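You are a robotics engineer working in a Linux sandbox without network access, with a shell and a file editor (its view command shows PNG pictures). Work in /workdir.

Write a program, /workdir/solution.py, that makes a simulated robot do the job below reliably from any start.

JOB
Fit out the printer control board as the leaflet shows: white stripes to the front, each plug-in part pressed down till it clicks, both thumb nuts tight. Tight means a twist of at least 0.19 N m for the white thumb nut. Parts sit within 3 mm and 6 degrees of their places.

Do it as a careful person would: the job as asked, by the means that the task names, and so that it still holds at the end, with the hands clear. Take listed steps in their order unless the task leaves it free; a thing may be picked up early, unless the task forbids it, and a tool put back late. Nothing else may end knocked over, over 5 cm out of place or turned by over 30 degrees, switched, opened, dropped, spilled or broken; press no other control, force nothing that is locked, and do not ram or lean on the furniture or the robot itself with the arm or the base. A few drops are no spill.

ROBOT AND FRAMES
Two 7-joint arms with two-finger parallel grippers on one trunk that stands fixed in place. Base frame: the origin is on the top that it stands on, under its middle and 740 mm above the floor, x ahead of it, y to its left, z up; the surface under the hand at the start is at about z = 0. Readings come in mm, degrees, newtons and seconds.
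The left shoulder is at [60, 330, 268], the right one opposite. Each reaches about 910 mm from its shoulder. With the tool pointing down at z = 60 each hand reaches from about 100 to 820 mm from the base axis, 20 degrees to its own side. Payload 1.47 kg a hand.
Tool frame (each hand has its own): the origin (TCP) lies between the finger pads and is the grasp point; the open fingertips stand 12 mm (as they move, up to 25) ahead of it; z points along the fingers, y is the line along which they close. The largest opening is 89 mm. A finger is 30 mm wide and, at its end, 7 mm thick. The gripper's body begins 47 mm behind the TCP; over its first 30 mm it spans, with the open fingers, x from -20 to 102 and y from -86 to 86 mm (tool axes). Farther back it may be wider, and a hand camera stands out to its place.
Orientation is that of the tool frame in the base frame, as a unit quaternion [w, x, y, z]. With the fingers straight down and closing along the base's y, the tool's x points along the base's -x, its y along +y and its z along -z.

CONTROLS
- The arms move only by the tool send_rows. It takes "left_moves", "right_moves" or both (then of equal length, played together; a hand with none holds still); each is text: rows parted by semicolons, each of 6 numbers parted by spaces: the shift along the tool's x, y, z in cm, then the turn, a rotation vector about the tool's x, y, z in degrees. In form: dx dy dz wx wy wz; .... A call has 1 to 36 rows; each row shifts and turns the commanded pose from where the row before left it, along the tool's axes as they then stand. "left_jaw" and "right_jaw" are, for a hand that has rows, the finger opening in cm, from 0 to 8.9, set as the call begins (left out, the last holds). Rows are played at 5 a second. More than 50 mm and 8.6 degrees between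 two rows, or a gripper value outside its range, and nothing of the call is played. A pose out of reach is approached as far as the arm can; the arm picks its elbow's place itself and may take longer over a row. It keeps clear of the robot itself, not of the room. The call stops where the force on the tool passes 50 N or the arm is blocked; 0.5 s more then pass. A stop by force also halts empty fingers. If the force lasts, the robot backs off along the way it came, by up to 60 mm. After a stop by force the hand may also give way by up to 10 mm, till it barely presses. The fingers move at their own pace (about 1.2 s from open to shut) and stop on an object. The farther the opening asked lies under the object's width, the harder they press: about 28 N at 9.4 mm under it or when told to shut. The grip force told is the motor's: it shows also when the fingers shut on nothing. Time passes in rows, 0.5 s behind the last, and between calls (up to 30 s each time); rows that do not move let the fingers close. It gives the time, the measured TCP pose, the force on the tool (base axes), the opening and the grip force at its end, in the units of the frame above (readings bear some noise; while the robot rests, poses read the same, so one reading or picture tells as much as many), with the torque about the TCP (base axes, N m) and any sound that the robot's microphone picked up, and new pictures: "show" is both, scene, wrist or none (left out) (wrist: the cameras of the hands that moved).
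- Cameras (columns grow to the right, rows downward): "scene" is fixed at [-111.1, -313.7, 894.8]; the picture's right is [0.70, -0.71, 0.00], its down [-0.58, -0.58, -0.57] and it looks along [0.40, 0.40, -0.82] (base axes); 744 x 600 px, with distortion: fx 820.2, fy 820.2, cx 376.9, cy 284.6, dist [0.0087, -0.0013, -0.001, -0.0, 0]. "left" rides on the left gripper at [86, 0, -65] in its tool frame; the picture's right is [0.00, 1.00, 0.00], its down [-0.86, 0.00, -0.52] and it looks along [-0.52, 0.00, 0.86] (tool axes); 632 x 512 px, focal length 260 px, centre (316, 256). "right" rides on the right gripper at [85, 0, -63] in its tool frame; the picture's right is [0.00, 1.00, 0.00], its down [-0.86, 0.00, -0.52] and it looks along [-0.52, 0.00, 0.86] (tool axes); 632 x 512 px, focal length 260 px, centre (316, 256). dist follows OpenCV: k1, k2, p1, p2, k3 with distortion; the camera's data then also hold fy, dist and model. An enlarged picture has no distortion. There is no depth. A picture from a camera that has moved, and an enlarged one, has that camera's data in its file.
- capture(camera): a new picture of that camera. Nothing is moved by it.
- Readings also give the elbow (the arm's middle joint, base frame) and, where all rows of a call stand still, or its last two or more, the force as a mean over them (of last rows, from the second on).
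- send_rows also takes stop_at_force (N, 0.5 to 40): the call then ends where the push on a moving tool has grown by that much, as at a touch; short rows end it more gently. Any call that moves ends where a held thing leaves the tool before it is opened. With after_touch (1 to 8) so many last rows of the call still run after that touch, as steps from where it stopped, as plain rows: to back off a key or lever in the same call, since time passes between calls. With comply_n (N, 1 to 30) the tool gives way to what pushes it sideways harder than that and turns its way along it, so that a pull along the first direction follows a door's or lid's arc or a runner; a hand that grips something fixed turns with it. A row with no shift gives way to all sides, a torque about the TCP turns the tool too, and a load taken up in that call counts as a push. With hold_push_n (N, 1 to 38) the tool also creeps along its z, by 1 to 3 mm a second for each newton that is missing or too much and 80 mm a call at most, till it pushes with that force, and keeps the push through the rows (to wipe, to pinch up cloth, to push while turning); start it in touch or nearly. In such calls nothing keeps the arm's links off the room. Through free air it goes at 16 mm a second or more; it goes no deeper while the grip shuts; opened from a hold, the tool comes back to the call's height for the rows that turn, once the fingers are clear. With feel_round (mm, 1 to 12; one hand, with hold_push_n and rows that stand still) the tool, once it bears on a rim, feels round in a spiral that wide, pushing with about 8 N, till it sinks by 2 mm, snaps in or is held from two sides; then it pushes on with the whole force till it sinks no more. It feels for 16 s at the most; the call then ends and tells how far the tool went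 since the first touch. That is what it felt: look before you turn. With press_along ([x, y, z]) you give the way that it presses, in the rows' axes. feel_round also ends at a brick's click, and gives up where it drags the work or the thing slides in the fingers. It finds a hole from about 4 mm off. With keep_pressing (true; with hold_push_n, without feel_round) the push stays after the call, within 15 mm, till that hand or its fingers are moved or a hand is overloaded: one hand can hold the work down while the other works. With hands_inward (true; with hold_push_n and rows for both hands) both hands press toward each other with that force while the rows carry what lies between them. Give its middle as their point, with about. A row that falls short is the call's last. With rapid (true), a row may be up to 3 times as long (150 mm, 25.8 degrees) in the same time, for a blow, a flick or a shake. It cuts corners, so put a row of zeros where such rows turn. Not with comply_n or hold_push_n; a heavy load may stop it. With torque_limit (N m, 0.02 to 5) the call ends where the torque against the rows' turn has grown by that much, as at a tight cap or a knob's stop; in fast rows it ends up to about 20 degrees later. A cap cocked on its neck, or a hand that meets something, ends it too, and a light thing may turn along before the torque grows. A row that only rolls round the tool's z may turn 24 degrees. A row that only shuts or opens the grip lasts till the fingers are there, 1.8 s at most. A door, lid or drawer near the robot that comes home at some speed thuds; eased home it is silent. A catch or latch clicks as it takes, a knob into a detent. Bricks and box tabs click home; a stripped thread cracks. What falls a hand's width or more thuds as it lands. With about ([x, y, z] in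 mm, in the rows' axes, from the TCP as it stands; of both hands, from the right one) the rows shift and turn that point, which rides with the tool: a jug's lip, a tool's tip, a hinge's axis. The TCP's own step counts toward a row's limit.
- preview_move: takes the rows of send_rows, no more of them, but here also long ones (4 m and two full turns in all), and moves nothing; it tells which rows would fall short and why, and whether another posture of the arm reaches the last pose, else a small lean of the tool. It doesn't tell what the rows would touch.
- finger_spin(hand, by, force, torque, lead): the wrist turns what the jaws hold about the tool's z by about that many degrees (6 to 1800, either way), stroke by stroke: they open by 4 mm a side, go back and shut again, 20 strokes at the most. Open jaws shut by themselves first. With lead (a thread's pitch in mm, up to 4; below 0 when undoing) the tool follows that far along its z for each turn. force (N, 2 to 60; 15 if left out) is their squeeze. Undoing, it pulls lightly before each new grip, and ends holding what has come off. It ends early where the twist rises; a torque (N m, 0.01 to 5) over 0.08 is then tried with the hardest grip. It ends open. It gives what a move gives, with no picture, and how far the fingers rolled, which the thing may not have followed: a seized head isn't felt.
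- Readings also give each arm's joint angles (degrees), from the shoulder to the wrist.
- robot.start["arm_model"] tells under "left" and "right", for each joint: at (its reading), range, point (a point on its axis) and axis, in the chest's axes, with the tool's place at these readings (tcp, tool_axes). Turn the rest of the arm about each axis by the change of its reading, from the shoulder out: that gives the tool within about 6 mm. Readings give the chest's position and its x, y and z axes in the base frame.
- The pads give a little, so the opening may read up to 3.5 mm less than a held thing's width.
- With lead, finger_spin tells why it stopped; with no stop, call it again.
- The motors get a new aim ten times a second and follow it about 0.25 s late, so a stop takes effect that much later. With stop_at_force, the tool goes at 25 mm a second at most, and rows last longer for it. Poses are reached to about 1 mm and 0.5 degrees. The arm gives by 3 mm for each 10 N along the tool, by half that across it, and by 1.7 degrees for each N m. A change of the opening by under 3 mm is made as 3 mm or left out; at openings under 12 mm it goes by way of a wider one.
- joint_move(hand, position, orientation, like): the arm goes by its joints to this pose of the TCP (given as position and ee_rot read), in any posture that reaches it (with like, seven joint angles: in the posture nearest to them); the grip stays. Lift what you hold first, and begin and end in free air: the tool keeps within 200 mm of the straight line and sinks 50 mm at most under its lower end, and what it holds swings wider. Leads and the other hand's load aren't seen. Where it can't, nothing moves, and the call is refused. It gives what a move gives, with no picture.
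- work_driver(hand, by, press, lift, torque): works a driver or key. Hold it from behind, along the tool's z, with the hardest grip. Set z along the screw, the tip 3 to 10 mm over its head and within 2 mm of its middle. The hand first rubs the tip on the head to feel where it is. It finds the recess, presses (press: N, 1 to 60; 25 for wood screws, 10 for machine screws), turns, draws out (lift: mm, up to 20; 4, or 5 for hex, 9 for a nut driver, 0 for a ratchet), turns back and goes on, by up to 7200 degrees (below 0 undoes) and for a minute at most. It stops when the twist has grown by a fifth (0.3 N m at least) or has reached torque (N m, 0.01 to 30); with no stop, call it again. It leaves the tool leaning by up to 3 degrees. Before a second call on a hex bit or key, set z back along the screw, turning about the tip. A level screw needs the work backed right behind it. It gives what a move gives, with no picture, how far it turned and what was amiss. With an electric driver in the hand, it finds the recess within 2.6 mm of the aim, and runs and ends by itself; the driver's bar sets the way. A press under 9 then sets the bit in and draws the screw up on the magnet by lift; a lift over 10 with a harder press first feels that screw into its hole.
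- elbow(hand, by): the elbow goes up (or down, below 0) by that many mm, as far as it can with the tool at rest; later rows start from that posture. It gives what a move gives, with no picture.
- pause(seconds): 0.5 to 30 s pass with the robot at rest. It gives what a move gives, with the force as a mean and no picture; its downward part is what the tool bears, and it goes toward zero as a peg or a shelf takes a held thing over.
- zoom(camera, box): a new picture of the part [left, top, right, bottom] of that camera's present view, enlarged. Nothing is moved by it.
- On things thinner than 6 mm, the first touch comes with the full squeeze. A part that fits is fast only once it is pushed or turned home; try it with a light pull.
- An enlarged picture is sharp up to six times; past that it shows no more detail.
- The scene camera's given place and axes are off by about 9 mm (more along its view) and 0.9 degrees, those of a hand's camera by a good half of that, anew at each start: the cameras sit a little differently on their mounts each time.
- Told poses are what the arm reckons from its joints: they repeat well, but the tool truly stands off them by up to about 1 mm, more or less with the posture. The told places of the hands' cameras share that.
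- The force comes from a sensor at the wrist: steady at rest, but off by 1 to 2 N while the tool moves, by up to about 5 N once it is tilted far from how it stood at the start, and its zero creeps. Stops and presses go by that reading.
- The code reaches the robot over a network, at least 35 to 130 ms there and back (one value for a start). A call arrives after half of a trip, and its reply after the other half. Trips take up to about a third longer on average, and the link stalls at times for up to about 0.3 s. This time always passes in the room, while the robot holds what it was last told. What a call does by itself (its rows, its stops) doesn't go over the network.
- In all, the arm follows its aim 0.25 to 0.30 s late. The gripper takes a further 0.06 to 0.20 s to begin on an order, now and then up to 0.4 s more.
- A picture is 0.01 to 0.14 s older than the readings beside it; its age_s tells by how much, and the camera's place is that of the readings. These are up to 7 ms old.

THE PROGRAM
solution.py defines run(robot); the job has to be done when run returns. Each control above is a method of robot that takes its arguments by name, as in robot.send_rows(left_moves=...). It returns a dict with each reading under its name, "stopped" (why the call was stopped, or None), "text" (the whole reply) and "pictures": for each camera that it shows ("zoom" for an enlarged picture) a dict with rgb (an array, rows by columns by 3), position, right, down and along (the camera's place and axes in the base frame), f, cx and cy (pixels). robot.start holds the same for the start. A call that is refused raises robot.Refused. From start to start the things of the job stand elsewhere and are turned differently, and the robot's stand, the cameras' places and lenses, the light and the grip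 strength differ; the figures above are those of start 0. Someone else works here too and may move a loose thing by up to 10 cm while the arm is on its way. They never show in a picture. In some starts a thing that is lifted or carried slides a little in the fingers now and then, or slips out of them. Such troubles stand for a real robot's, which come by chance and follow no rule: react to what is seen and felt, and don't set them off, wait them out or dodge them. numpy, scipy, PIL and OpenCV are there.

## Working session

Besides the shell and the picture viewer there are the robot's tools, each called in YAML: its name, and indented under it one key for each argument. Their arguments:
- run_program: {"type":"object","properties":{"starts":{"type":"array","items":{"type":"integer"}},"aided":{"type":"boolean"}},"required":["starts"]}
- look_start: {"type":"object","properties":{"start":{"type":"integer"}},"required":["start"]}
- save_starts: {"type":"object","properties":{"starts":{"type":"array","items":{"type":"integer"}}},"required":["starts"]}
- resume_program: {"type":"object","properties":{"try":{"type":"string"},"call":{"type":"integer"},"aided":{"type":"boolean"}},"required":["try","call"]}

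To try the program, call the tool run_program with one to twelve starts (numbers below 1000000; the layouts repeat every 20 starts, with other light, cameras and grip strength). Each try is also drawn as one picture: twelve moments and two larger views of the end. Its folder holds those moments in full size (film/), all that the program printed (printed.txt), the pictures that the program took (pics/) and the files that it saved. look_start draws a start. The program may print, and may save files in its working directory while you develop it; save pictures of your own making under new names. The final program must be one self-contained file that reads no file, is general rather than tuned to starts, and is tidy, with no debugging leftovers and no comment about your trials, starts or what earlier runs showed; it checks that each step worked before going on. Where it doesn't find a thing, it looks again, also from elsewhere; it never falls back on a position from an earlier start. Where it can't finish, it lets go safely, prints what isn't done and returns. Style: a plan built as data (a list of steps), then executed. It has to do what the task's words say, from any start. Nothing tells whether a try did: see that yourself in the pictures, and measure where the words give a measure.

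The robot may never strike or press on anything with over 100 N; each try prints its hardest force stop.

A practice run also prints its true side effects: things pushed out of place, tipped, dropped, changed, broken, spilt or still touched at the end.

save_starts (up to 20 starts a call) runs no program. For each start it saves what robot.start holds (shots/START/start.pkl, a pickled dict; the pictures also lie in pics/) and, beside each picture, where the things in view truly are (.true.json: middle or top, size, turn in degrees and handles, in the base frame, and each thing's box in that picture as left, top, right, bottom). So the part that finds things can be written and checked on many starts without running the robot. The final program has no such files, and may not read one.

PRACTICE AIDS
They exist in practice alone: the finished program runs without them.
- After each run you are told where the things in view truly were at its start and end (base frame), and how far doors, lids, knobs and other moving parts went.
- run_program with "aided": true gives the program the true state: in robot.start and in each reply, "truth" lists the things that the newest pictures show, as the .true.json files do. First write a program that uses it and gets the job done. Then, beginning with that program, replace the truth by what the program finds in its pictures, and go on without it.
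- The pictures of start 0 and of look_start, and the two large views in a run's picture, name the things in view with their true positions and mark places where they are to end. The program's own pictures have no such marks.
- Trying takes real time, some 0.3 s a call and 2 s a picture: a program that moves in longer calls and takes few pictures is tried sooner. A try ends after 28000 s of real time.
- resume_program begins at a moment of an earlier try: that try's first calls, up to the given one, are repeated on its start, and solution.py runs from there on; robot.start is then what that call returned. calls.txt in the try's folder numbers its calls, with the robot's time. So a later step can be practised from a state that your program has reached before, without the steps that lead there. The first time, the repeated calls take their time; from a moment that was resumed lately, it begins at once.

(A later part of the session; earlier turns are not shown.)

```bash
cd /workdir && cat dev/src/60_lookout.py dev/src/70_grips.py
```

```text
# ---------------------------------------------------------------- looking round

STATIONS = ((480, 100), (150, 120), (240, 340), (490, 350), (660, 130))
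LIKELY, SURE = 0.45, 0.65
Overview = namedtuple("Overview", "arm view hidden table light")


def cube_round(point, half_side):
    return np.array(list(itertools.product((-1, 1), repeat=3))) * half_side + point


def mount_from_fingers(arm, view):
    """The camera's mount, from where the open fingers show in its picture."""
    sight = Sight(view, fingers_shape(arm.opening), lambda values: inverse(arm.mount @ twist(values)))
    fit = fit_edges([sight], (8, 8, 8, 0.1, 0.1, 0.3), (15, 12, 8, 5, 3, 2, 1, 0.7))
    return arm.mount @ twist(fit.values * (fit.support() > 0.4))


class Lookout:
    """Keeps the room's list of things true to what the hands' cameras see."""

    def __init__(self, rig):
        self.rig, self.room = rig, rig.room
        self.board = None
        fixed = np.concatenate([MAST[:8]] + [arm.column for arm in rig.arms])
        self.room.open_up(lambda points: np.any([np.linalg.norm(points - b[:3], axis=1) < b[3] + 45 for b in fixed], axis=0))

    def others(self, arm, view, point, without=()):
        """The known shapes that may hide a point or show behind it, each with its placing in the view."""
        near = [(thing.kind.shape, thing.pose) for thing in self.room.things
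                if thing not in without and thing.distance(point[None])[0] < 50]
        near += [(fingers_shape(hand.opening), hand.pose) for hand in self.rig.arms
                 if hand is arm or np.linalg.norm(hand.pose[:3, 3] - point) < 100]
        return [(shape, inverse(view.pose) @ pose) for shape, pose in near]

    def is_over_board(self, point):
        return self.board.distance(np.array([[*point[:2], 5]]))[0] < -4

    def overview(self, arm):
        """A whole picture and what its pixels show. It also sets the camera's colour balance."""
        view = self.rig.look(arm)
        hidden = ball_silhouettes(view, np.r_[MAST, arm.column, arm.balls(arm.joints[None])[0][0], self.rig.other(arm).body()])
        hidden |= grown(silhouette(view, fingers_shape(arm.opening).solids, arm.pose), 5)
        hidden[int(view.project(carry(arm.pose, (22, 0, -32)))[1]):] = True
        table = self.room.bare_table(view, hidden)
        if table.mean() > 0.05:
            arm.gains = PAINTS["table"] / np.median(view.rgb[table], axis=0)
            view = View(view.picture, arm.pose, arm.mount, arm.gains)
        return Overview(arm, view, hidden, table, table_light(view, table))

    def study(self, overview, kinds, point, known=None):
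        """The thing of one of these kinds at a point, from an enlarged picture and those of a known thing; or None."""
        column, row = np.clip(overview.view.project(point), 0, overview.view.size - 1).astype(int)
        half_side = max(kind.shape.radius for kind in kinds) * 0.7 + 10
        view = self.rig.zoom(overview.arm, cube_round(point, half_side), overview.light[row, column])
        if view is None:
            return None
        shots = [Shot(view, self.others(overview.arm, view, point, without=[known]))]
        levels = (0, PCB_TOP, SOCKET_TOP) if self.board and self.is_over_board(point) else (0,)
        thing = recognise(shots + list(known.shots[:2] if known else ()), kinds, point, levels)
        if known and known.shots and not (thing and thing.quality > SURE):
            thing = max([thing, recognise(shots, kinds, point, levels)], key=lambda found: found.quality if found else 0)
        return thing if thing and thing.quality > LIKELY else None

    def review(self, overview, is_wanted):
        """Forgets the things that are gone from their places, and studies anew those that are wanted or unsure."""
        view, seen = overview.view, []
        for thing in [thing for thing in self.room.things if not thing.fixed]:
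            outline = silhouette(view, thing.kind.shape.solids, thing.pose)
            if outline.sum() < 20 or not view.shows(view.project(thing.middle), 10) or overview.hidden[outline].mean() > 0.3:
                continue
            if overview.table[outline].mean() > 0.5:
                self.room.things.remove(thing)
                self.room.last_seen[thing.kind] = thing.middle
            elif is_wanted(thing):
                kinds = [kind for kind in KINDS if set(kind.colours.split()) & set(thing.kind.colours.split())
                         and 0.5 < kind.shape.radius / thing.kind.shape.radius < 2]
                again = self.study(overview, kinds, thing.middle, thing)
                if again:
                    vars(thing).update(vars(again))
                    seen.append(thing)
        return seen

    def discover(self, overview, within, search_board):
        """Studies the spots of colour that no known thing explains."""
        view, things, tried = overview.view, self.room.things, []
        masks, board = paint_masks(view, overview.light), silhouette(view, BOARD.shape.solids, self.board.pose)
        sockets = [solid for solid in BOARD.shape.solids if solid.paint == PAINT["green"]]
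        masks["green"] &= ~grown(silhouette(view, sockets, self.board.pose), 3)
        for name in ("red",) if search_board else ("red", "orange", "white"):
            masks[name] &= ~grown(board, 2)
        while True:
            new = ~grown(self.room.silhouettes(view, [self.board]) | overview.hidden, 3)
            spots = spots_in(view, {name: mask & new for name, mask in masks.items()}, overview.table | board)
            spot = next((spot for spot in spots if kinds_like(spot) and within(spot.point)
                         and all(np.linalg.norm(spot.point - point) > 12 for point in tried)), None)
            if spot is None:
                return
            tried.append(spot.point)
            thing = self.study(overview, kinds_like(spot), spot.point)
            if thing and not any(map(thing.overlaps, things)):
                things.append(thing)

    def scan(self, arm, centre, radius, is_wanted=lambda thing: thing.quality < SURE, search_board=False):
        """Takes in what the camera sees within a radius of the centre. Returns the known things that it saw anew."""
        def within(point):
            return np.linalg.norm((point - centre)[:2]) < radius

        overview = self.overview(arm)
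        seen = self.review(overview, lambda thing: within(thing.middle) and is_wanted(thing))
        self.discover(overview, within, search_board)
        self.room.carve(overview.view, (overview.table | grown(self.room.silhouettes(overview.view), 7)) & ~overview.hidden)
        return seen

    def tour(self, offset=(0, 0)):
        """Takes each camera over its half of the table, and yields its arm at each station."""
        for arm in self.rig.arms:
            self.rig.step_aside(self.rig.other(arm))
            for x, y in np.add(STATIONS, offset):
                station = np.array([min(x, self.room.far_edge() - 80), y * np.sign(arm.points[0, 1]), 470])
                if self.rig.go_to_any(arm, viewpoints(arm, station, 0)):
                    yield arm

    def find_board(self):
        for arm in itertools.chain(self.rig.arms, self.tour(), self.tour((-40, -60))):
            _, view, hidden, table, light = overview = self.overview(arm)
            self.room.carve(view, table)
            for spot in spots_in(view, {"red": grown(paint_masks(view, light)["red"] & ~hidden, 3)}, table):
                board = 130 < spot.length < 210 and self.study(overview, [BOARD], spot.point)
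                if board:
                    board.fixed = True
                    return board
        raise Trouble("the board is nowhere to be seen")

    def calibrate(self):
        """Finds the board, and how the cameras truly sit, from pictures of the board and of the fingers."""
        rig, arms = self.rig, self.rig.arms
        for arm in arms:
            rig.glide(arm, shift(0, 0, max(400 - arm.pose[2, 3], 0)) @ arm.pose, pace=45, opening=WIDEST)
            arm.mount = mount_from_fingers(arm, rig.look(arm))
        self.board = board = self.find_board()
        self.room.things.append(board)
        sights, sigmas = [], [3, 3, 3, 0.6, 0.6, 0.6] * 2 + [10, 10, 1, 0.1, 0.1, 3] + [0.15, 0.15, 0.3, 2, 2, 2] * 2

        def add_sights(arm, first):
            own = 6 * arms.index(arm)
            view = rig.zoom(arm, carry(board.pose, BOARD.shape.corners[:8]))
            overview = self.overview(arm)
            self.room.carve(overview.view, overview.table)
            sights.append(Sight(overview.view, fingers_shape(arm.opening), lambda values: inverse(
                arm.mount @ twist(values[own:][:6])) @ about(Z * 5, twist(values[18 + own:][:6]))))
            sights.append(Sight(view, BOARD.shape, lambda values: inverse(
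                shift(values[first:][:3]) @ view.pose @ twist(values[own:][:6])) @ board.pose @ twist(values[12:18])))
            sigmas.extend([0.3] * 3)

        for arm in arms:
            rig.step_aside(rig.other(arm))
            for bearing in (-85, 0, 85):
                if rig.go_to_any(arm, viewpoints(arm, board.middle, 450, 20, (bearing - 20, bearing, bearing + 20))):
                    add_sights(arm, len(sigmas))
        fit = fit_edges(sights, sigmas, (6, 4, 2.5, 1.5, 1, 0.7))
        log("calib", fit.values[:30].reshape(-1, 6), fit.values[30:], fit.support())
        if fit.support() < 0.4:
            raise Trouble("the cameras could not be calibrated on the board")
        for index, arm in enumerate(arms):
            arm.mount = arm.mount @ twist(fit.values[6 * index:][:6])
        board.pose = board.pose @ twist(fit.values[12:18])

    def survey(self):
        for arm in self.tour():
            self.scan(arm, np.clip(carry(arm.pose, arm.mount[:3, 3]) - X * 30, -270, (400, 270, 0)), 230)

    def circle(self, point):
        """Takes a camera round a point, and yields its arm at each place from which it looks at the point."""
        rig = self.rig
        for slant, bearing in ((12, 0), (28, 180), (28, 90), (28, 270), (35, 0)):
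            ranked = [approach for arm in rig.arms if not arm.load for approach in rig.approaches(
                arm, [[pose] for distance in (340, 420) for pose in viewpoints(
                    arm, point, distance, slant, bearing + np.array((-30, 0, 30)))],
                np.repeat((0, 1.5), 3), other_body=rig.other(arm).column)]
            if ranked:
                best = min(ranked, key=lambda approach: approach.cost)
                rig.make_way(best)
                rig.set_jaws(best.arm, WIDEST)
                rig.travel(best)
                yield best.arm

    def loose(self, kind):
        """The loose things of a kind: first any that lies on the board, then the surest."""
        things = [thing for thing in self.room.things if thing.kind is kind and not thing.fixed and thing.quality > LIKELY]
        return sorted(things, key=lambda thing: -thing.quality - self.is_over_board(thing.middle))

    def find(self, kind, count):
        """The loose things of a kind. While fewer than count are known, it searches, first where one was last seen."""
        places = [self.room.last_seen[kind]] if kind in self.room.last_seen else []
        places += [thing.middle for thing in self.room.things if thing.quality <= LIKELY] + [self.board.middle]
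        looks = itertools.chain(*map(self.circle, places), self.tour((-40, -60)), self.tour((50, 110)))
        while len(self.loose(kind)) < count and (arm := next(looks, None)):
            self.scan(arm, arm.gaze(), 260, search_board=True)
        if not self.loose(kind):
            raise Trouble(f"no {kind.name} is to be found")
        return self.loose(kind)

    def shows_in_place(self, arm, thing):
        view = self.rig.zoom(arm, cube_round(thing.middle, thing.kind.shape.radius * 0.7 + 10))
        sight = Sight(view, thing.kind.shape, lambda values: inverse(view.pose) @ thing.pose @ twist(values),
                      self.others(arm, view, thing.middle, [thing]))
        fit = fit_edges([sight], (0.7, 0.7, 0.7, 2, 2, 2), (2, 1.2, 0.7, 0.5))
        log(" in place", dump("sights", [(view, sight.shape, sight.placing(fit.values), sight.others)]), fit.values, fit.support())
        return fit.support() > 0.4 and np.linalg.norm(fit.values[:3]) < 2.5

    def find_load(self, arm, helper=None, on_board=False):
        """Finds how the load lies between the flat pads, where it can only slide and turn in their plane.

        Returns its pose as the helper reckons it, and the board's pose as the arm reckons it.
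        """
        load, board = arm.load, self.board
        kind, centre, shots = load.kind, carry(arm.pose, load.middle), []
        axes = shift(load.middle) @ aligning(Z, (load.middle - arm.mount[:3, 3]) * (1, 0, 1))
        spots = [(x, 0, 0) for x, _ in STUDS.values()] if kind is BRIDGE else [kind.shape.middle]
        for hand, spot in itertools.product([arm, helper] if helper else [arm], spots):
            point = carry(arm.pose @ load.pose, spot)
            view = self.rig.zoom(hand, cube_round(point - 8 * on_board * Z, min(kind.shape.radius * 0.7, 25) + 7 + 8 * on_board))
            if view:
                shots.append((hand, view, self.others(hand, view, point), self.others(hand, view, point, [board])))

        def slid(values):
            return arm.pose @ axes @ twist([values[0], 0, values[1], 0, values[2], 0]) @ inverse(axes)

        def board_pose(values):
            return about(centre, twist(values[7:])) @ board.pose

        def placing(hand, view, pose_for):
            return lambda values: (inverse(view.pose) @ shift(arm.pose[:3, 1] * values[3] if hand is arm else values[4:7])
                                   @ pose_for(values))

        def fitted(guess, depth_sigma):
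            sights = [Sight(view, kind.shape, placing(hand, view, lambda values: slid(values) @ guess), others)
                      for hand, view, others, _ in shots]
            if on_board:
                sights += [Sight(view, BOARD.shape, placing(hand, view, board_pose), others + [(kind.shape, sight.placing(np.zeros(13)))])
                           for (hand, view, _, others), sight in zip(shots, sights)]
            fit = fit_edges(sights, (3, depth_sigma, 5, 0.4, *[0.7] * 6, 0.2, 0.2, 0.2), (3, 2, 1.2, 0.7, 0.5, 0.4))
            found = Thing(kind, inverse(arm.pose) @ slid(fit.values) @ guess, fit.support(slice(len(shots))))
            found.weight = sum(colour_match(sight.view, sight.others, Thing(kind, sight.view.pose @ sight.placing(fit.values)))[0]
                               for sight in sights[:len(shots)]) + 1
            found.sights = [(s.view, s.shape, s.placing(fit.values), s.others) for s in sights]  # dev
            return found, fit.values

        tries = [fitted(load.pose @ turn(Z, angle), 3 if helper else 0.25) for angle in (0, *kind.twins * (not on_board))]
        if len(tries) > 1: log("  twins", [(round(t.quality, 2), round(t.weight)) for t, _ in tries])
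        found, values = max(tries, key=lambda tried: tried[0].merit())
        if found.quality < 0.6 or abs(values[0]) > 1.5 or abs(values[2]) > 4:
            log("  slid?", values[:3], found.quality)
            tries = [fitted(inverse(arm.pose) @ slid(start) @ found.pose, 3)
                     for start in itertools.product((0, -4, 4), (0, -4, 4), (0, -16, 16))]
            found, values = max(tries, key=lambda tried: tried[0].merit())
        log("  load", dump("sights", found.sights), difference(load.pose, found.pose), values[3:4],
            values[4:7] if helper else values[7:10] if on_board else "", round(found.quality, 2))
        if found.quality < LIKELY:
            load.quality = 0
            raise Trouble(f"the {kind.name} lies askew in the fingers")
        arm.load = found
        return shift(values[4:7]) @ arm.pose @ found.pose, board_pose(values)


# ---------------------------------------------------------------- grips

Grip = namedtuple("Grip", "tool width contact")
PAD = np.float32([(-15, -30), (15, -30), (15, 0), (-15, 0)])


def grip_on(kind, along, camera_side, tip):
    """The tool's pose in the thing's frame, with the fingertips level with tip and centred on what lies between them."""
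    axes, spans = tool_frame(along, camera_side, tip), []
    for solid in kind.shape.solids:
        corners = carry(inverse(axes), solid.corners)
        area = cv2.intersectConvexConvex(cv2.convexHull(np.float32(corners[:, ::2])), PAD)[0]
        if area > 0.2:
            spans.append((corners[:, 1].min(), corners[:, 1].max(), area))
    low, high, area = np.transpose(spans or [(0, 0, 0)])
    width = high.max() - low.min()
    contact = min(area[low < low.min() + 0.3].sum(), area[high > high.max() - 0.3].sum())
    return Grip(axes @ shift(0, (low.min() + high.max()) / 2, -tip_reach(width)), width, contact)


@functools.cache
def head_grips(kind):
    """Grips from above, closing front to back: those in which a part is fitted."""
    return [grip_on(kind, -Z, carry(turn(Z, bearing), X), (x, 0, z))
            for x, z in kind.head for bearing in range(0, 360, min(kind.period, 180))]


@functools.cache
def foot_grips(kind):
    """Grips from the side or from below that leave the head free for the other hand."""
    grips = []
    for side, slope in itertools.product((X, -X, Y, -Y), range(0, 91 * bool(kind.waist), 15)):
        lean = turn(np.cross(Z, side), slope)
        along, camera_side = carry(lean, -side), carry(lean, -Z)
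        reach = kind.shape.corners @ side
        for depth in [*(reach.min() + np.array([-3, 0.4, 1.2, 2.5, 4.5, 7, 10])), -FINGER_HALF_WIDTH]:
            grips.append(grip_on(kind, along, camera_side, side * depth + Z * kind.waist + camera_side * FINGER_HALF_WIDTH))
    return [grip for grip in grips if grip.contact > 10 and grip.width < WIDEST - 12]


def shifting_grips(thing):
    """Any grips from about above, to take a thing to where it can be gripped better."""
    kind, up, grips = thing.kind, thing.pose[2, :3], []
    for closing in (X, -X, Y, -Y, Z, -Z):
        if abs(closing @ up) < 0.7:
            for lean, aside, deep in itertools.product((0, -20, 20), (0, -0.55, 0.55, -0.85, 0.85), (4, 7, 11)):
                along = carry(turn(closing, lean), unit(closing * (closing @ up) - up))
                camera_side = np.cross(closing, along)
                top = ((kind.shape.corners - kind.shape.middle) @ along).min()
                tip = kind.shape.middle + camera_side * aside * kind.shape.radius + along * (top + deep)
                grips.append(grip_on(kind, along, camera_side, tip))
    return [grip for grip in grips if grip.contact > 4 and grip.width < WIDEST - 12]


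def held(kind, grip, seen):
    """The thing in the tool's frame, once the pads have squared it up. Before that, it was seen at a pose there."""
    load = Thing(kind, inverse(grip.tool))
    load.pose = shift((carry(seen, kind.shape.middle) - load.middle) * (1, 0, 1)) @ load.pose
    return load


def finger_room(room, tool, width, gap, without):
    """How far the fingers stay from other things as they come in with a gap on each side, and close."""
    way_in = np.array([tool @ shift(0, 0, -back) for back in (0, 12, 25)])
    balls = np.r_[placed_balls(way_in, finger_balls(width + 2 * gap)), placed_balls(tool[None], finger_balls(width))]
    return room.clearance(balls, without, floor=-1.3).min()


def free_head_grips(giver):
    """The grips in which the other hand could take the giver's load by its head."""
    kind, fingers, grips = giver.load.kind, fingers_shape(giver.opening), []
    for grip, raised in itertools.product(head_grips(kind), (0, 1.5)):
        tool = giver.load.pose @ grip.tool @ shift(0, 0, -raised)
        points = np.concatenate([carry(tool, finger_balls(grip.width + wider)[:, :3]) for wider in (0, 7, 14)])
        if angle_between(tool[:3, 2], Z) > 75 and tool[0, 2] > -0.3 and fingers.distance(points).min() > 1.8:
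            grips.append(grip._replace(tool=grip.tool @ shift(0, 0, -raised)))
    return [grip for grip in grips if apart(grip.tool, grips[0].tool)[0] < 0.5]
```

```bash
cd /workdir && cat dev/src/75_hands.py dev/src/80_fitting.py dev/src/90_plan.py
```

```text
# ---------------------------------------------------------------- picking up, passing on and putting down

HOVER = 60
Pick = namedtuple("Pick", "approach grip gap")


class Hands:
    """Picks things up, passes them from hand to hand and puts them down."""

    def __init__(self, rig, lookout):
        self.rig, self.lookout, self.room = rig, lookout, rig.room
        self.misses = 0

    def plan_pick(self, thing, grips, arms, from_here=False):
        """The best of the grips for which there is room, or None. After misses it also tries others."""
        options = []
        for rank, grip in enumerate(grips):
            tool = thing.pose @ grip.tool
            lean = angle_between(tool[:3, 2], -Z)
            if lean > 42 or (from_here and apart(arms[0].pose, tool)[1] > 35):
                continue
            for gap in (6, 3):
                if finger_room(self.room, tool, grip.width, gap, [thing]) > 1.5:
                    cost = lean / 20 + 40 / grip.contact + 6 / gap + rank / len(grips) + self.misses * self.rig.random.random()
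                    options.append((cost, tool, grip, gap))
                    break
        options.sort(key=lambda option: option[0])
        for first in range(0, len(options), 12):
            costs, tools, fitting, gaps = zip(*options[first:first + 12])
            strokes = [[tool @ shift(0, 0, -HOVER), tool] for tool in tools]
            opening = max(grip.width for grip in fitting) + 12
            ranked = [approach for arm in arms for approach in self.rig.approaches(
                arm, strokes, costs, opening, self.rig.other(arm).column, 1 if from_here else 14)]
            if ranked:
                best = min(ranked, key=lambda approach: approach.cost)
                return Pick(best, fitting[best.choice], gaps[best.choice])
        return None

    def pick(self, thing, grips):
        """Takes the thing in one of these grips. False if there is no room for any."""
        rig, name = self.rig, thing.kind.name
        plan = self.plan_pick(thing, grips, rig.arms)
        if not plan:
            return False
        arm, kind = plan.approach.arm, thing.kind
        rig.make_way(plan.approach)
        rig.set_jaws(arm, plan.grip.width + 2 * plan.gap)
        rig.travel(plan.approach)
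        seen = self.lookout.scan(arm, thing.middle, 60, lambda other: other is thing or other.quality < SURE, True)
        if thing not in seen:
            thing.quality, self.room.last_seen[kind] = 0, thing.middle
        plan = thing.quality and thing.kind is kind and self.plan_pick(thing, grips, [arm], from_here=True)
        if not plan:
            raise Trouble(f"the {name} does not lie where and as it did")
        (above, tool), grip = plan.approach.poses, plan.grip
        log("pick", arm.name, difference(np.eye(4), grip.tool), np.round(grip[1:], 1), plan.gap)
        rig.glide(arm, above, tool @ shift(0, 0, -22), opening=grip.width + 2 * plan.gap)
        rig.glide(arm, tool, pace=4, stop_at_force=7)
        if apart(arm.pose, tool)[0] > 2:
            raise Trouble(f"the fingers met something on their way to the {name}")
        rig.set_jaws(arm, 0)
        log(" closed", arm.opening, arm.force, difference(tool, arm.pose))
        if abs(arm.opening - grip.width) > 2:
            rig.set_jaws(arm, grip.width + 2 * plan.gap)
            raise Trouble(f"the fingers did not get a proper hold of the {name}")
        self.room.things.remove(thing)
        arm.load = held(kind, grip, inverse(arm.pose) @ thing.pose)
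        rig.glide(arm, above, pace=12)
        self.lookout.find_load(arm)
        return True

    def pick_up(self, kind, count):
        """Picks up a thing of this kind: by its head or its foot or, where more looks find no room for that, anyhow."""
        things, grips = self.lookout.find(kind, count), head_grips(kind) + foot_grips(kind)
        thing = things[0]
        if self.pick(thing, grips):
            return
        for arm in itertools.islice(self.lookout.circle(thing.middle), 3):
            self.lookout.scan(arm, thing.middle, 60, lambda other: True)
            if thing not in self.lookout.loose(kind) or self.pick(thing, grips):
                return
        if not self.pick(thing, shifting_grips(thing)) and not any(self.pick(other, grips) for other in things[1:]):
            raise Trouble(f"there is no room for the fingers at the {kind.name}")

    def free_places(self, radius):
        """Places (cost, x, y) in front of the robot where a thing of this radius would lie well clear of all else."""
        places = np.array([(x, y, 12, 0) for x in range(170, 461, 25) for y in range(-300, 301, 25)], float)
        free = np.minimum(self.room.clearance(places, floor=-100) - radius, gap_between(places[:, None], np.concatenate(
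            [MAST[:3]] + [arm.column[:1] for arm in self.rig.arms])) - 110)
        costs = np.linalg.norm(places[:, :2] - (290, 0), axis=1) / 100 - np.minimum(free, 45) / 8
        return sorted((cost, x, y) for cost, (x, y), gap in zip(costs, places[:, :2], free) if gap > 12)

    def put_down(self, arm):
        """Lays the load on a free spot, turned so that it can be picked up well."""
        rig, load = self.rig, arm.load
        kind, back = load.kind, -load.pose[2, :3]
        up = max(rest_ups(kind), key=lambda up: up @ back)
        lying = aligning(up if angle_between(up, back) < 40 else back, Z) @ shift(-kind.shape.middle)
        hand = carry(lying @ inverse(load.pose), finger_balls(arm.opening)[:, :3])
        lying = shift(0, 0, 0.3 - min(carry(lying, kind.shape.corners)[:, 2].min(), hand[:, 2].min() - 1)) @ lying
        places = self.free_places(min(kind.shape.radius, 30))[:24:2]
        poses = [(cost, shift(x, y, 0) @ turn(Z, yaw) @ lying) for cost, x, y in places for yaw in range(0, 360, 45)]
        poses = [(cost, pose) for cost, pose in poses
                 if self.room.clearance(np.c_[carry(pose, kind.shape.corners), np.zeros(len(kind.shape.corners))], floor=-100).min() > 12]
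        strokes = [[shift(0, 0, HOVER) @ pose @ inverse(load.pose), pose @ inverse(load.pose)] for _, pose in poses]
        ranked = poses and rig.approaches(arm, strokes, [cost for cost, _ in poses], other_body=rig.other(arm).column, seeds=6)
        if not ranked:
            raise Trouble(f"there is no free spot for the {kind.name}")
        handy = (approach for approach in ranked[:10]
                 if self.plan_pick(Thing(kind, poses[approach.choice][1]), head_grips(kind) + foot_grips(kind), rig.arms))
        approach = next(handy, ranked[0])
        log("put down", arm.name, poses[approach.choice][1][:3, 3])
        rig.make_way(approach)
        rig.travel(approach)
        rig.glide(arm, shift(0, 0, 18) @ approach.poses[1], pace=12)
        rig.glide(arm, shift(0, 0, -1.5) @ approach.poses[1], pace=2, stop_at_force=4)
        self.let_go(arm, Thing(kind, arm.pose @ load.pose, SURE - 0.1), 6)

    def let_go(self, arm, thing, gap):
        arm.load = None
        self.room.things.append(thing)
        self.rig.set_jaws(arm, arm.opening + 2 * gap)
        self.rig.glide(arm, arm.aim @ shift(0, 0, -HOVER), pace=12)

    def plan_meeting(self, giver, grips):
        """Approaches for both arms to where they meet, low over the table and leaning away from each other."""
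        rig, taker = self.rig, self.rig.other(giver)
        hold = inverse(giver.load.pose)
        middle = giver.load.kind.shape.middle
        to_giver = -hold[:3, 2]
        toward = unit(Z - to_giver)
        up = unit(Z + to_giver) if to_giver[2] > -0.9 else hold[:3, 0]
        up = unit(up - toward * (up @ toward))
        axes = frame(np.array([np.cross(toward, up), toward, up]))
        side = np.sign(taker.points[0, 1])
        options = rig.random.uniform((180, -140, 80, -50, -25, -20), (400, 140, 135, 50, 10, 20), (300, 6))
        parts = [shift(x, y, z) @ turn(Z, 90 - 90 * side + yaw) @ turn(X, tilt) @ turn(Y, roll) @ axes @ shift(-middle)
                 for x, y, z, yaw, tilt, roll in options]
        ground = options[:, :3] * (1, 1, 0) + Z * 5
        costs = (options[:, 2] / 45 - np.clip(self.lookout.board.distance(ground), 0, 70) / 20
                 - np.clip(self.room.distance_to_things(ground), 0, 40) / 40)
        offers = rig.approaches(giver, [[part @ hold, part @ hold @ shift(0, 0, -45)] for part in parts], costs,
                                other_body=taker.column, seeds=6)[:120]

        def reaches(offers, body, seeds):
            strokes = [[parts[offer.choice] @ grip.tool @ shift(0, 0, -back) for back in (45, 0)]
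                       for offer in offers for grip in grips]
            costs = np.repeat([offer.cost for offer in offers], len(grips))
            return rig.approaches(taker, strokes, costs, grips[0].width + 14, body, seeds) if strokes else []

        for rough in reaches(offers, giver.column, 6)[:10]:
            offer = offers[rough.choice // len(grips)]
            body = np.concatenate([giver.column] + [balls[0] for balls in giver.balls(offer.posture[None])[:3]])
            for reach in reaches([offer], body, 30):
                if reach.cost < rough.cost + 3:
                    return offer, reach
        raise Trouble("the hands find no place to meet")

    def pass_on(self, giver):
        """The other hand takes the load by its head."""
        rig, taker, kind = self.rig, self.rig.other(giver), giver.load.kind
        grips = free_head_grips(giver)
        offer, reach = self.plan_meeting(giver, grips)
        log("meet", round(offer.cost, 1), offer.poses[0][:3, 3], offer.poses[0][:3, 2], round(reach.cost, 1), reach.choice)
        rig.make_way(offer)
        rig.travel(offer)
        rig.set_jaws(taker, grips[reach.choice].width + 14)
        rig.travel(reach)
        part = self.lookout.find_load(giver, taker)[0]
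        grip = min(free_head_grips(giver), key=lambda grip: apart(reach.poses[1], part @ grip.tool)[1], default=None)
        if not grip or apart(reach.poses[1], part @ grip.tool)[1] > 25:
            raise Trouble(f"the {kind.name} lies otherwise in the fingers than it seemed")
        tool = part @ grip.tool
        rig.glide(taker, tool @ shift(0, 0, -20))
        rig.glide(taker, tool, pace=4, stop_at_force=5)
        if apart(taker.pose, tool)[0] > 2.5:
            raise Trouble(f"the fingers met something on their way to the {kind.name}")
        rig.set_jaws(taker, 0)
        log(" closed", taker.opening, round(grip.width, 1), taker.force, giver.force, difference(tool, taker.pose))
        if abs(taker.opening - grip.width) > 2:
            rig.set_jaws(taker, grip.width + 14)
            raise Trouble(f"the fingers did not get a proper hold of the {kind.name}")
        taker.load, giver.load = held(kind, grip, inverse(taker.pose) @ part), None
        rig.set_jaws(giver, giver.opening + 14)
        rig.glide(giver, giver.aim @ shift(0, 0, -45), pace=12)
        self.lookout.find_load(taker, giver)


# ---------------------------------------------------------------- fitting

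class Fitter:
    """Fits one part at a time, and starts over from how things stand whenever something goes wrong."""

    def __init__(self, robot):
        self.rig = Rig(robot)
        self.room, self.lookout = self.rig.room, Lookout(self.rig)
        self.hands = Hands(self.rig, self.lookout)

    def holder(self):
        return next((arm for arm in self.rig.arms if arm.load), None)

    def plan_seating(self, arm, seat):
        """An approach to a seat on the board, and the seat as the load is to be turned; None if the grip will not do."""
        kind, board, hold = arm.load.kind, self.lookout.board, inverse(arm.load.pose)
        seats = [seat @ turn(Z, angle) for angle in range(0, 360, kind.period)]
        if angle_between(hold[:3, 2], -Z) > (3 if kind is NUT else 20):
            return None
        seats = [seat for seat in seats if finger_room(self.room, board.pose @ seat @ hold, arm.opening, 2.5, []) > -0.5]
        strokes = [[board.pose @ seat @ shift(0, 0, height) @ hold for height in (kind.depth + 55, 0)] for seat in seats]
        ranked = seats and self.rig.approaches(arm, strokes, other_body=self.rig.other(arm).column)
        return (ranked[0], seats[ranked[0].choice]) if ranked else None

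    def fetch(self, kind, count, seat):
        """Brings a part of this kind to just over its seat. Returns the arm, and the seat as that arm reckons it."""
        for _ in range(8):
            arm = self.holder()
            usable = arm and arm.load.kind is kind and arm.load.quality > 0
            plan = usable and self.plan_seating(arm, seat)
            if plan:
                approach, seat = plan
                self.rig.make_way(approach)
                self.rig.travel(approach)
                self.rig.glide(arm, shift(0, 0, kind.depth + 16) @ approach.poses[1], pace=12)
                self.rig.glide(arm, shift(0, 0, kind.depth + 6) @ approach.poses[1], pace=4, stop_at_force=5)
                return arm, self.lookout.find_load(arm, on_board=True)[1] @ seat
            if not arm:
                self.hands.pick_up(kind, count)
            elif usable and free_head_grips(arm):
                self.hands.pass_on(arm)
            else:
                self.hands.put_down(arm)
        raise Trouble(f"no good hold of a {kind.name} was to be had")

    def enter(self, arm, seat):
        """Lowers the load till it has entered its seat, and feels for the opening where it lands beside it."""
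        rig, kind = self.rig, arm.load.kind

        def at(height):
            return seat @ shift(0, 0, height) @ inverse(arm.load.pose)

        def off():
            return difference(seat, arm.pose @ arm.load.pose)

        for attempt in range(4):
            rig.glide(arm, at(kind.depth + 2.5), pace=3)
            log(" above", off())
            free = arm.force[2]
            rig.glide(arm, at(kind.depth - 3), pace=1.2)
            log(" in?", off(), arm.force)
            if arm.force[2] - free < 2.5:
                return
            if attempt:
                rig.play(arm, [arm.aim] * 2, hold_push_n=9, feel_round=2.5)
                log(" felt", off(), arm.force)
                if off()[2] < kind.depth - 2:
                    return
            rig.glide(arm, shift(0, 0, 8) @ arm.pose)
            self.lookout.find_load(arm, on_board=True)
        raise Trouble(f"the {kind.name} does not go in")

    def press(self, arm, limit, free):
        """Pushes down, giving way sideways, till it clicks or the force (N) reaches the limit; then eases off."""
        rig, clicks = self.rig, self.rig.clicks
        for _ in range(16):
            push = arm.force - free
            if push[2] > limit or rig.clicks > clicks:
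                break
            rig.play(arm, [shift(*push[:2] * 0.15, -2) @ arm.aim])
        log(" pressed", arm.force)
        rig.glide(arm, shift((arm.force - free) * (0.15, 0.15, 0.3)) @ arm.aim)

    def press_top(self, arm, thing):
        """Presses on a part with the shut fingers."""
        rig, opening = self.rig, arm.opening
        top = carry(thing.pose, thing.kind.shape.middle * (1, 1, 0) + Z * thing.kind.shape.high[2])
        tool = frame(arm.aim[:3, :3], top) @ shift(0, 0, -tip_reach(0))
        rig.glide(arm, shift(0, 0, 25) @ tool, opening=0)
        rig.set_jaws(arm, 0)
        free = arm.force
        rig.glide(arm, tool, pace=3, stop_at_force=4)
        self.press(arm, 34, free)
        rig.glide(arm, shift(0, 0, HOVER) @ tool, pace=12)
        rig.set_jaws(arm, opening)

    def leave(self, arm, seat):
        """Lets go of the load at its seat, and returns it."""
        thing = Thing(arm.load.kind, seat)
        log(" left at", difference(seat, arm.pose @ arm.load.pose), arm.force)
        self.hands.let_go(arm, thing, 4 if finger_room(self.room, arm.pose, arm.opening, 4, []) > 0.5 else 2)
        return thing

    def confirm(self, arm, thing):
        if not self.lookout.shows_in_place(arm, thing):
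            raise Trouble(f"the {thing.kind.name} does not show in its place")
        thing.fixed = True

    def plug(self, kind, count, place):
        arm, seat = self.fetch(kind, count, shift(*place, SOCKET_TOP - kind.depth))
        free, clicks = arm.force, self.rig.clicks
        self.enter(arm, seat)
        if self.rig.clicks == clicks:
            self.press(arm, 30, free)
        thing = self.leave(arm, seat)
        if self.rig.clicks == clicks:
            self.press_top(arm, thing)
        if self.rig.clicks == clicks:
            raise Trouble(f"the {kind.name} did not click")
        self.confirm(arm, thing)

    def lay(self, kind, count, place):
        arm, seat = self.fetch(kind, count, shift(*place, POST_TOP))
        free = arm.force
        self.enter(arm, seat)
        self.rig.glide(arm, shift(0, 0, 5 - kind.depth) @ arm.aim, pace=2, stop_at_force=6)
        self.press(arm, 4, free)
        self.confirm(arm, self.leave(arm, seat))

    def screw(self, kind, count, place):
        raise Trouble("todo")

    def recover(self):
        """After a mishap: notes what the hands have lost, and draws them clear."""
        self.hands.misses += 1
        for _ in range(3):
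            try:
                self.rig.call("pause", seconds=1)
                for arm in sorted(self.rig.arms, key=lambda arm: bool(arm.load)):
                    self.rig.back_off(arm)
                return
            except Trouble:
                continue

    def persist(self, action, *arguments, attempts=8):
        self.hands.misses = 0
        for left in reversed(range(attempts)):
            try:
                return action(*arguments)
            except (Trouble, self.rig.robot.Refused):
                self.recover()
                if not left:
                    raise

    def withdraw(self):
        """Puts down what is held, and parks both arms."""
        while arm := self.holder():
            self.hands.put_down(arm)
        for arm in self.rig.arms:
            self.rig.step_aside(arm)


# ---------------------------------------------------------------- the plan

Step = namedtuple("Step", "action kind label place")
PLAN = [
    *(Step(Fitter.plug, GREEN_DRIVER, name, DRIVER_SOCKETS[name]) for name in ("X", "Y", "Z")),
    *(Step(Fitter.plug, PURPLE_DRIVER, name, DRIVER_SOCKETS[name]) for name in ("E0", "E1")),
    Step(Fitter.plug, RED_FUSE, "10 A", FUSE_SOCKETS["10 A"]),
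    Step(Fitter.plug, BLUE_FUSE, "15 A", FUSE_SOCKETS["15 A"]),
    Step(Fitter.plug, WIDE_BLOCK, "POWER", TERMINAL_SOCKETS["POWER"]),
    Step(Fitter.plug, NARROW_BLOCK, "BED", TERMINAL_SOCKETS["BED"]),
    Step(Fitter.plug, RADIO, "its socket", RADIO_SOCKET),
    Step(Fitter.lay, BRIDGE, "the studs", np.mean(list(STUDS.values()), axis=0)),
    *(Step(Fitter.screw, NUT, name, place) for name, place in STUDS.items()),
]


def run(robot):
    fitter, to_do = Fitter(robot), list(PLAN)
    try:
        fitter.persist(fitter.lookout.calibrate, attempts=2)
        fitter.persist(fitter.lookout.survey, attempts=3)
        while to_do:
            step = to_do[0]
            mark(fitter, len(PLAN) - len(to_do))  # dev
            fitter.persist(step.action, fitter, step.kind, sum(later.kind is step.kind for later in to_do), step.place)
            to_do.pop(0)
        mark(fitter, len(PLAN))  # dev
    except (Trouble, robot.Refused) as trouble:
        print(f"Stopped: {trouble}.")
    try:
        fitter.persist(fitter.withdraw, attempts=3)
    except (Trouble, robot.Refused) as trouble:
        print(f"The arms are not parked: {trouble}.")
    print("Not done: " + "; ".join(f"{step.kind.name} to {step.label}" for step in to_do) if to_do else "The board is fitted out.")
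```

```bash
cd /workdir && cat dev/x_debug.py dev/x_survey.py dev/mods.py dev/build.py dev/res.sh dev/lg.sh dev/show.py dev/raw.py
```

```text
import pickle as _pk, time as _tm, os as _os, traceback as _tb
np.set_printoptions(precision=2,suppress=True,linewidth=200)
_LOG=open('log.txt','w',buffering=1); _N=[0,0.0,0]; _os.makedirs('dump',exist_ok=True)
def log(*a): print(f'[{_N[0]} {_N[1]:.0f}s]',*a,file=_LOG)
def _plain(o):
    if isinstance(o,View): return ('View',cv2.imencode('.jpg',o.rgb,[cv2.IMWRITE_JPEG_QUALITY,97,cv2.IMWRITE_JPEG_SAMPLING_FACTOR,cv2.IMWRITE_JPEG_SAMPLING_FACTOR_444])[1],o.focal,o.centre,o.tool,o.pose,o.gains)
    if isinstance(o,Kind): return ('Kind',o.name)
    if isinstance(o,Thing): return ('Thing',o.kind.name,o.pose,o.quality,o.fixed)
    if isinstance(o,Shape):
        for k in (*KINDS,BOARD):
            if k.shape is o: return ('ShapeOf',k.name)
        return ('Shape',[tuple(s) for s in o.solids],2)
    if isinstance(o,(list,tuple)): return [_plain(x) for x in o]
    if isinstance(o,dict): return {k:_plain(v) for k,v in o.items()}
    return o
def dump(tag,*o):
    _N[2]+=1; n=f'{_N[2]:03d}_{tag}'; _pk.dump(_plain(o),open(f'dump/{n}.pkl','wb')); return n[:3]
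def _th(t): return 'None' if t is None else f'{t.kind.name} {t.middle.round(1)} up{t.pose[2,:3]} q{t.quality:.2f}'
_recognise=recognise
def recognise(shots,kinds,point,*a):
    t=_recognise(shots,kinds,point,*a); log('  rec',dump('rec',shots[0][0],t,shots[0][1],kinds,point,a,shots[1:]),len(shots),point[:2].round(),'->',_th(t)); return t
_init=Trouble.__init__
def _tinit(self,*a): _init(self,*a); log('TROUBLE',*a)
Trouble.__init__=_tinit
def _unplain(o):
    KN={k.name:k for k in (*KINDS,BOARD)}
    if isinstance(o,tuple) and o[0]=='Thing': return Thing(KN[o[1]],o[2],o[3],fixed=o[4])
    if isinstance(o,list): return [_unplain(x) for x in o]
    return o
def _save(rig,name):
    _pk.dump((np.packbits(rig.room.unseen),_plain(rig.room.things),[a.mount for a in rig.arms],[a.gains for a in rig.arms],[_plain(a.load) for a in rig.arms],[a.aim for a in rig.arms],[a.joints for a in rig.arms]),open(name,'wb'))
def mark(fitter,i):
    _save(fitter.rig,f'state{i}.pkl'); log('=====',i,PLAN[i].kind.name if i<len(PLAN) else 'END','cpu',round(_tm.process_time()),'real',round(_tm.time()-_T0))
_T0=_tm.time()
def _restore(robot,name):
    now=robot.start; d=name.split('/')[0]; robot.start=_pk.load(open(f'/workdir/runs/{d}/start.pkl','rb')); _pk.dump(robot.start,open('start.pkl','wb')); fitter=Fitter(robot); rig=fitter.rig
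    u,things,m,g,l,aims,*_=_pk.load(open('/workdir/runs/'+name,'rb'))
    rig.room.unseen=(np.unpackbits(u).reshape(-1,220,48)>0)[-125:].copy(); rig.room.things[:]=_unplain(things); fitter.lookout.board=rig.room.things[0]
    for i,a in enumerate(rig.arms): a.read(now); a.mount=m[i]; a.gains=g[i]; a.load=_unplain(l[i]); a.aim=aims[i]
    return fitter
class _Counted:
    def __init__(s,robot,n=0): s.r=robot; _N[0]=n; s.last=s.start=robot.start; s.Refused=robot.Refused
    def __getattr__(s,k):
        def f(**a):
            _N[0]+=1
            try: r=getattr(s.r,k)(**a)
            except s.Refused as e:
                _N[0]-=1; h=a.get('hand'); o={'left':'right','right':'left'}.get(h); R=lambda v:np.round(v).astype(int)
                log('REFUSED',k,str(e)[:60],*((h,R(s.last[h+'_joint angles']),R(a['like']),R(s.last[h+'_position']),R(a['position']),'other',R(s.last[o+'_joint angles'])) if k=='joint_move' else ())); raise
            if 'left_position' in r: s.last=r
            _N[1]=r.get('clock',_N[1])
            if k not in ('zoom','capture'):
                extra=[l for l in r['text'].split('\n') if l and not l.startswith(('left_','right_','chest','clock','left joints allow','right joints allow'))]
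                if extra or r['stopped']: log('    reply',k,r['stopped'],'|',' / '.join(extra)[:400])
            return r
        return f
_run=run
def run(robot):
    _pk.dump(robot.start,open('start.pkl','wb'))
    try: _run(_Counted(robot))
    except Exception: log('CRASH',_tb.format_exc()[-900:]); print('CRASH')
def _resume(robot,TRY,STEP,CALL,only=None):
    try:
        robot=_Counted(robot,CALL); fitter=_restore(robot,f'{TRY}/state{STEP}.pkl')
        for i in only or range(STEP,len(PLAN)):
            step=PLAN[i]; mark(fitter,i); fitter.persist(step.action,fitter,step.kind,sum(l.kind is step.kind for l in PLAN[i:]),step.place,attempts=4)
        mark(fitter,i+1); fitter.withdraw(); print('ok')
    except Exception: log('CRASH',_tb.format_exc()[-700:]); print('stopped')
def run(robot):
    _pk.dump(robot.start,open('start.pkl','wb'))
    f=Fitter(_Counted(robot)); rig=f.rig; eyes=f.lookout
    try:
        eyes.calibrate(); eyes.survey(); mark(f,0)
        a=rig.arms[1]
        if rig.go_to_any(a,viewpoints(a,eyes.board.pose[:3,3]+[270,0,130],430,55,(0,))): dump('leaflet',rig.zoom(a,eyes.board.pose[:3,3]+[[200,-190,0],[200,190,0],[340,-190,266],[340,190,266]]))
        for t in sorted([t for t in rig.room.things if t.kind.head],key=lambda t:t.middle[1]):
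            try:
                plan=f.hands.plan_pick(t,head_grips(t.kind)+foot_grips(t.kind),rig.arms)
                if not plan:
                    plan=f.hands.plan_pick(t,shifting_grips(t),rig.arms); log('NOPICK',_th(t),'shift' if plan else 'NONE')
                if plan:
                    arm=plan.approach.arm; log('HOVER',_th(t),arm.name,round(plan.approach.cost,1))
                    rig.make_way(plan.approach); rig.set_jaws(arm,plan.grip.width+2*plan.gap); rig.travel(plan.approach)
                    eyes.scan(arm,t.middle,60,lambda o:o is t or o.quality<SURE,True)
            except Trouble: pass
        mark(f,1)
    except Exception: log('CRASH',_tb.format_exc()[-900:]); print('CRASH')
import glob,os
_d=os.path.dirname(os.path.abspath(__file__))
for _f in sorted(glob.glob(_d+'/src/*.py')): exec(compile(open(_f).read(),_f,'exec'))
import pickle,time,json,sys
np.set_printoptions(precision=2,suppress=True,linewidth=200)
def draw(view,shape,placing,others=(),reach=.6,k=1,gamma=.7,im=None):
    if im is None:
        im=np.clip((view.rgb*view.gains/255.)**gamma*255,0,255).astype('u1'); im=cv2.resize(im,None,fx=k,fy=k,interpolation=cv2.INTER_CUBIC)
    o=outline_of(view,shape,placing,others)
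    if len(o.points)>5:
        f,c=seek_edges(view,o,reach); e=np.abs(((f-o.pixels)*o.normals).sum(1))*o.scale
        for p,cc,ee,s in zip(o.pixels,c,e,o.scale):
            cv2.circle(im,tuple((((p+.5)*k-.5)*16).astype(int)),16,(0,255,255) if cc>0 and ee<.12+s else (255,255,0) if cc>0 else (255,0,255),-1,cv2.LINE_AA,4)
    return im
def sheet(ims,cols,name='view/a.png',sc=1):
    if sc!=1: ims=[cv2.resize(i,None,fx=sc,fy=sc,interpolation=cv2.INTER_AREA) for i in ims]
    h=max(i.shape[0] for i in ims); w=max(i.shape[1] for i in ims); M=np.zeros((h*((len(ims)+cols-1)//cols),w*cols,3),'u1')
    for n,i in enumerate(ims): M[n//cols*h:n//cols*h+i.shape[0],n%cols*w:n%cols*w+i.shape[1]]=i
    cv2.imwrite(name,M[...,::-1])
def fit_dims(make,dims,free,sights,sigmas,reaches,values=None,dsig=1.0):
    """sights: (view, placing(values), others). Also fits the named dims."""
    sigmas=np.asarray(sigmas,float); n=len(sigmas); values=np.zeros(n) if values is None else values.copy(); dims=dict(dims); d0=np.array([dims[k] for k in free])
    for reach in reaches:
        shape=make(**dims); alt=[make(**{**dims,k:dims[k]+.01}) for k in free]; E=[];J=[];W=[];G=[]
        for view,placing,others in sights:
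            T=placing(values); o=outline_of(view,shape,T,others)
            if len(o.points)<6: continue
            f,c=seek_edges(view,o,reach)
            er=lambda T,pts:((view.pixels(carry(T,pts))-f)*o.normals).sum(1)*o.scale
            e=er(T,o.points); cols=[]
            for s in np.eye(n)*.01:
                T2=placing(values+s); cols.append(er(T2,o.points)-e if np.abs(T2-T).max()>0 else 0*e)
            cols+=[er(T,a.edge_points(o.edges,o.shares,o.outward))-e for a in alt]
            E.append(e);J.append(np.array(cols).T/.01);W.append(c*min(1,200/len(c)));G.append(o.scale)
        E,J,W,G=map(np.concatenate,(E,J,W,G)); sg=np.r_[sigmas,np.full(len(free),dsig)]; cur=np.r_[values,np.array([dims[k] for k in free])-d0]; step=0*cur
        for cut in (1.5,1.2,1,.8,.6,.6,.6):
            w=np.clip(1-((E+J@step)/np.maximum(cut*reach,1.2*G))**2,0,1)**2*W/(.06+.3*G+.1*reach)**2
            N=J.T@(J*w[:,None])+np.diag(sg**-2.); step=-np.linalg.solve(N,J.T@(w*E)+cur/sg**2)
        values+=step[:n]
        for k,s in zip(free,step[n:]): dims[k]+=s
    r=E+J@step; sd=np.sqrt(np.diag(np.linalg.inv(N)))[n:]
    print('support',np.mean((np.abs(r)<.12+G)&(W>0)).round(2),'med',np.median(np.abs(r[W>0])).round(3))
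    print(', '.join(f'{k}={dims[k]:.2f}'+(f'(±{s:.2f})' if s>.06 else '') for k,s in zip(free,sd)))
    return dims,values
KN={k.name:k for k in (*KINDS,BOARD)}
def unplain(o):
    if isinstance(o,tuple):
        if o[0]=='View':
            v=View(dict(rgb=cv2.imdecode(o[1],1),f=o[2],cx=o[3][0]+.5,cy=o[3][1]+.5),o[4],inverse(o[4])@o[5],o[6] if len(o)>6 else 1.25); return v
        if o[0]=='Kind': return KN[o[1]]
        if o[0]=='Thing': return Thing(KN[o[1]],o[2],o[3],fixed=o[4])
        if o[0]=='ShapeOf': return KN[o[1]].shape
        if o[0]=='Shape':
            sol=[Solid(*s) for s in o[1]]
            if len(o)<3: sol=[s._replace(paint=s.paint+(s.paint>=7)) for s in sol]
            return Shape(sol)
    if isinstance(o,list): return [unplain(x) for x in o]
    if isinstance(o,dict): return {k:unplain(v) for k,v in o.items()}
    return o
def load(f): return unplain(pickle.load(open(f,'rb')))
def truth(s):
    T={}
    for c in ('scene','left','right'):
        for t in json.load(open(f'/workdir/shots/{s%20}/pics/000_{c}.true.json'))['things']: T[(t['name'],tuple(t['centre']))]=t
    return list(T.values())
def th(t): return 'None' if t is None else f'{t.kind.name} {t.middle.round(1)} up{t.pose[2,:3]} q{t.quality:.2f}'
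def unpack(u): return (np.unpackbits(u).reshape(-1,220,48)>0)[-125:].copy()
def room_of(d,i=0):
    u,things,m,*_=pickle.load(open(d+f'/state{i}.pkl','rb')); r=Room(); r.unseen=unpack(u); r.things=unplain(things); return r,m
def room_map(r,k=3):
    r.distance_to_unknown(np.zeros((1,3))); H=(r.blocked*(np.arange(r.COUNTS[2])+1)).max(2)*6
    im=cv2.applyColorMap((H*255//300).astype('u1'),cv2.COLORMAP_TURBO)[...,::-1].copy(); im[H==0]=200
    im=cv2.resize(im,None,fx=k,fy=k,interpolation=cv2.INTER_NEAREST)
    for t in r.things:
        p=((carry(t.pose,t.kind.shape.corners)-r.CORNER)/6+.5)[:,1::-1]*k; cv2.polylines(im,[cv2.convexHull(p.astype('i4'))],True,PAINTS[t.kind.colours.split()[0]],1)
    return im[::-1,::-1]
def log(*a): print(*a)
def dump(*a): return ''
def fitter_of(d,i=0):
    class R: pass
    R.start=pickle.load(open(d+'/start.pkl','rb')); f=Fitter(R); rig=f.rig
    u,things,m,g,l,aims,joints=pickle.load(open(d+f'/state{i}.pkl','rb'))
    rig.room.unseen=unpack(u); rig.room.things[:]=unplain(things); f.lookout.board=rig.room.things[0]
    for i,a in enumerate(rig.arms): a.mount=m[i]; a.load=unplain(l[i]); a.aim=a.pose=aims[i]; a.joints=joints[i]
    return f
def why(rig,t,grips,top=6):
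    r=rig.room; n=0; print(th(t))
    rows=[]
    for g in grips:
        tool=t.pose@g.tool; lean=angle_between(tool[:3,2],-Z)
        if lean<42: rows.append((max(finger_room(r,tool,g.width,gap,[t]) for gap in (6,3)),lean,g,tool))
    for f,lean,g,tool in sorted(rows,key=lambda x:-x[0])[:top]:
        print(' ',round(lean),carry(g.tool,(0,0,25.4)),'contact',round(g.contact),'fingers',round(f,1),'hand',[float(r.clearance(placed_balls((tool@shift(0,0,-h))[None],hand_balls(g.width+12))).min().round()) for h in (0,60)],
          [[round(float(a.cost),1) for a in rig.approaches(arm,[[tool@shift(0,0,-60),tool]],0,g.width+12,rig.other(arm).column)] for arm in rig.arms])
"""python3 dev/build.py [extra.py]  -> solution.py (src + optional dev tail)"""
import glob,sys
s=''.join(open(f).read() for f in sorted(glob.glob('/workdir/dev/src/*.py')))
for f in sys.argv[1:]: s+='\n\n'+open(f).read()
open('/workdir/solution.py','w').write(s); compile(s,'solution.py','exec'); print(len(s.splitlines()),'lines')
#!/bin/bash
# res.sh NNN_startS STEP [only-list]  -> builds a resuming solution, prints the call number
c=$(grep -m1 "===== $2 " runs/$1/log.txt | sed 's/^\[\([0-9]*\) .*/\1/')
echo "def run(robot): _resume(robot,'$1',$2,$c,${3:-None})" > dev/x_test.py
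python3 dev/build.py dev/x_debug.py dev/x_test.py; echo "try $1 call $c"
#!/bin/bash
# lg.sh [run-dir] [from-pattern] [width]
d=${1:-$(ls -d runs/* | tail -1)}; [ -d "$d" ] || d=$(ls -d runs/$1* | head -1); echo $d
sed -n "/${2:-.}/,\$p" $d/log.txt | sed 's/np.float64//g; s/  */ /g; s/\[ /[/g; s/ \]/]/g; s/reply send_rows None | //' | cut -c1-${3:-190}
"""show.py rundir n n n ... [-r redo] [-c crop]"""
import sys; sys.path.insert(0,'/workdir/dev')
from mods import *
a=sys.argv[1:]; redo='-r' in a; ims=[]; crop='-c' in a
for n in a:
    if n[0]=='-': continue
    if 'start' in n: d='runs/'+n; continue
    f=glob.glob(f'{d}/dump/{int(n):03d}_*')[0]; o=load(f)
    if 'sights' in f:
        cur={}
        for v,sh,pl,oth in o[0]:
            key=v.pose.tobytes()+v.centre.tobytes(); cur[key]=draw(v,sh,pl,[tuple(x) for x in oth],gamma=.8,im=cur.get(key))
        for im in cur.values(): cv2.putText(im,n,(4,20),0,.55,(255,255,0),2); ims.append(im)
        continue
    v=o[0]; t=o[1] if len(o)>1 else None; oth=[tuple(x) for x in o[2]] if len(o)>2 else []
    if redo and 'rec' in f: t=recognise([Shot(v,oth)]+[Shot(*x) for x in (o[6] if len(o)>6 else [])],o[3],o[4],*o[5])
    k=2 if crop else 1
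    im=draw(v,t.kind.shape,inverse(v.pose)@t.pose,oth,k=k,gamma=.9) if t else cv2.resize((v.rgb*v.gains).clip(0,255).astype('u1'),None,fx=k,fy=k)
    if crop: im=im[256:768,316:948].copy()
    cv2.putText(im,f'{n} {th(t)}',(4,20),0,.55,(255,255,0),2); ims.append(im)
sheet(ims,min(len(ims),2 if len(ims)==4 else 3 if len(ims)<10 else 4),sc=1 if len(ims)<5 else .8 if len(ims)<10 else .7)
"""raw.py run n n run n : crops round the point, without overlay"""
import sys; sys.path.insert(0,'/workdir/dev')
from mods import *
ims=[]
for n in sys.argv[1:]:
    if 'start' in n: d='runs/'+n; continue
    o=load(glob.glob(f'{d}/dump/{int(n):03d}_*')[0]); v=o[0]; g,_=pixel_grid(v,o[4]*(1,1,0)+Z*7,24,.16)
    im=cv2.remap(v.rgb*v.gains,g,None,cv2.INTER_CUBIC).clip(0,255).astype('u1'); cv2.putText(im,d[14:]+' '+n,(4,16),0,.5,(255,255,0),1); ims.append(im)
sheet(ims,6)
```

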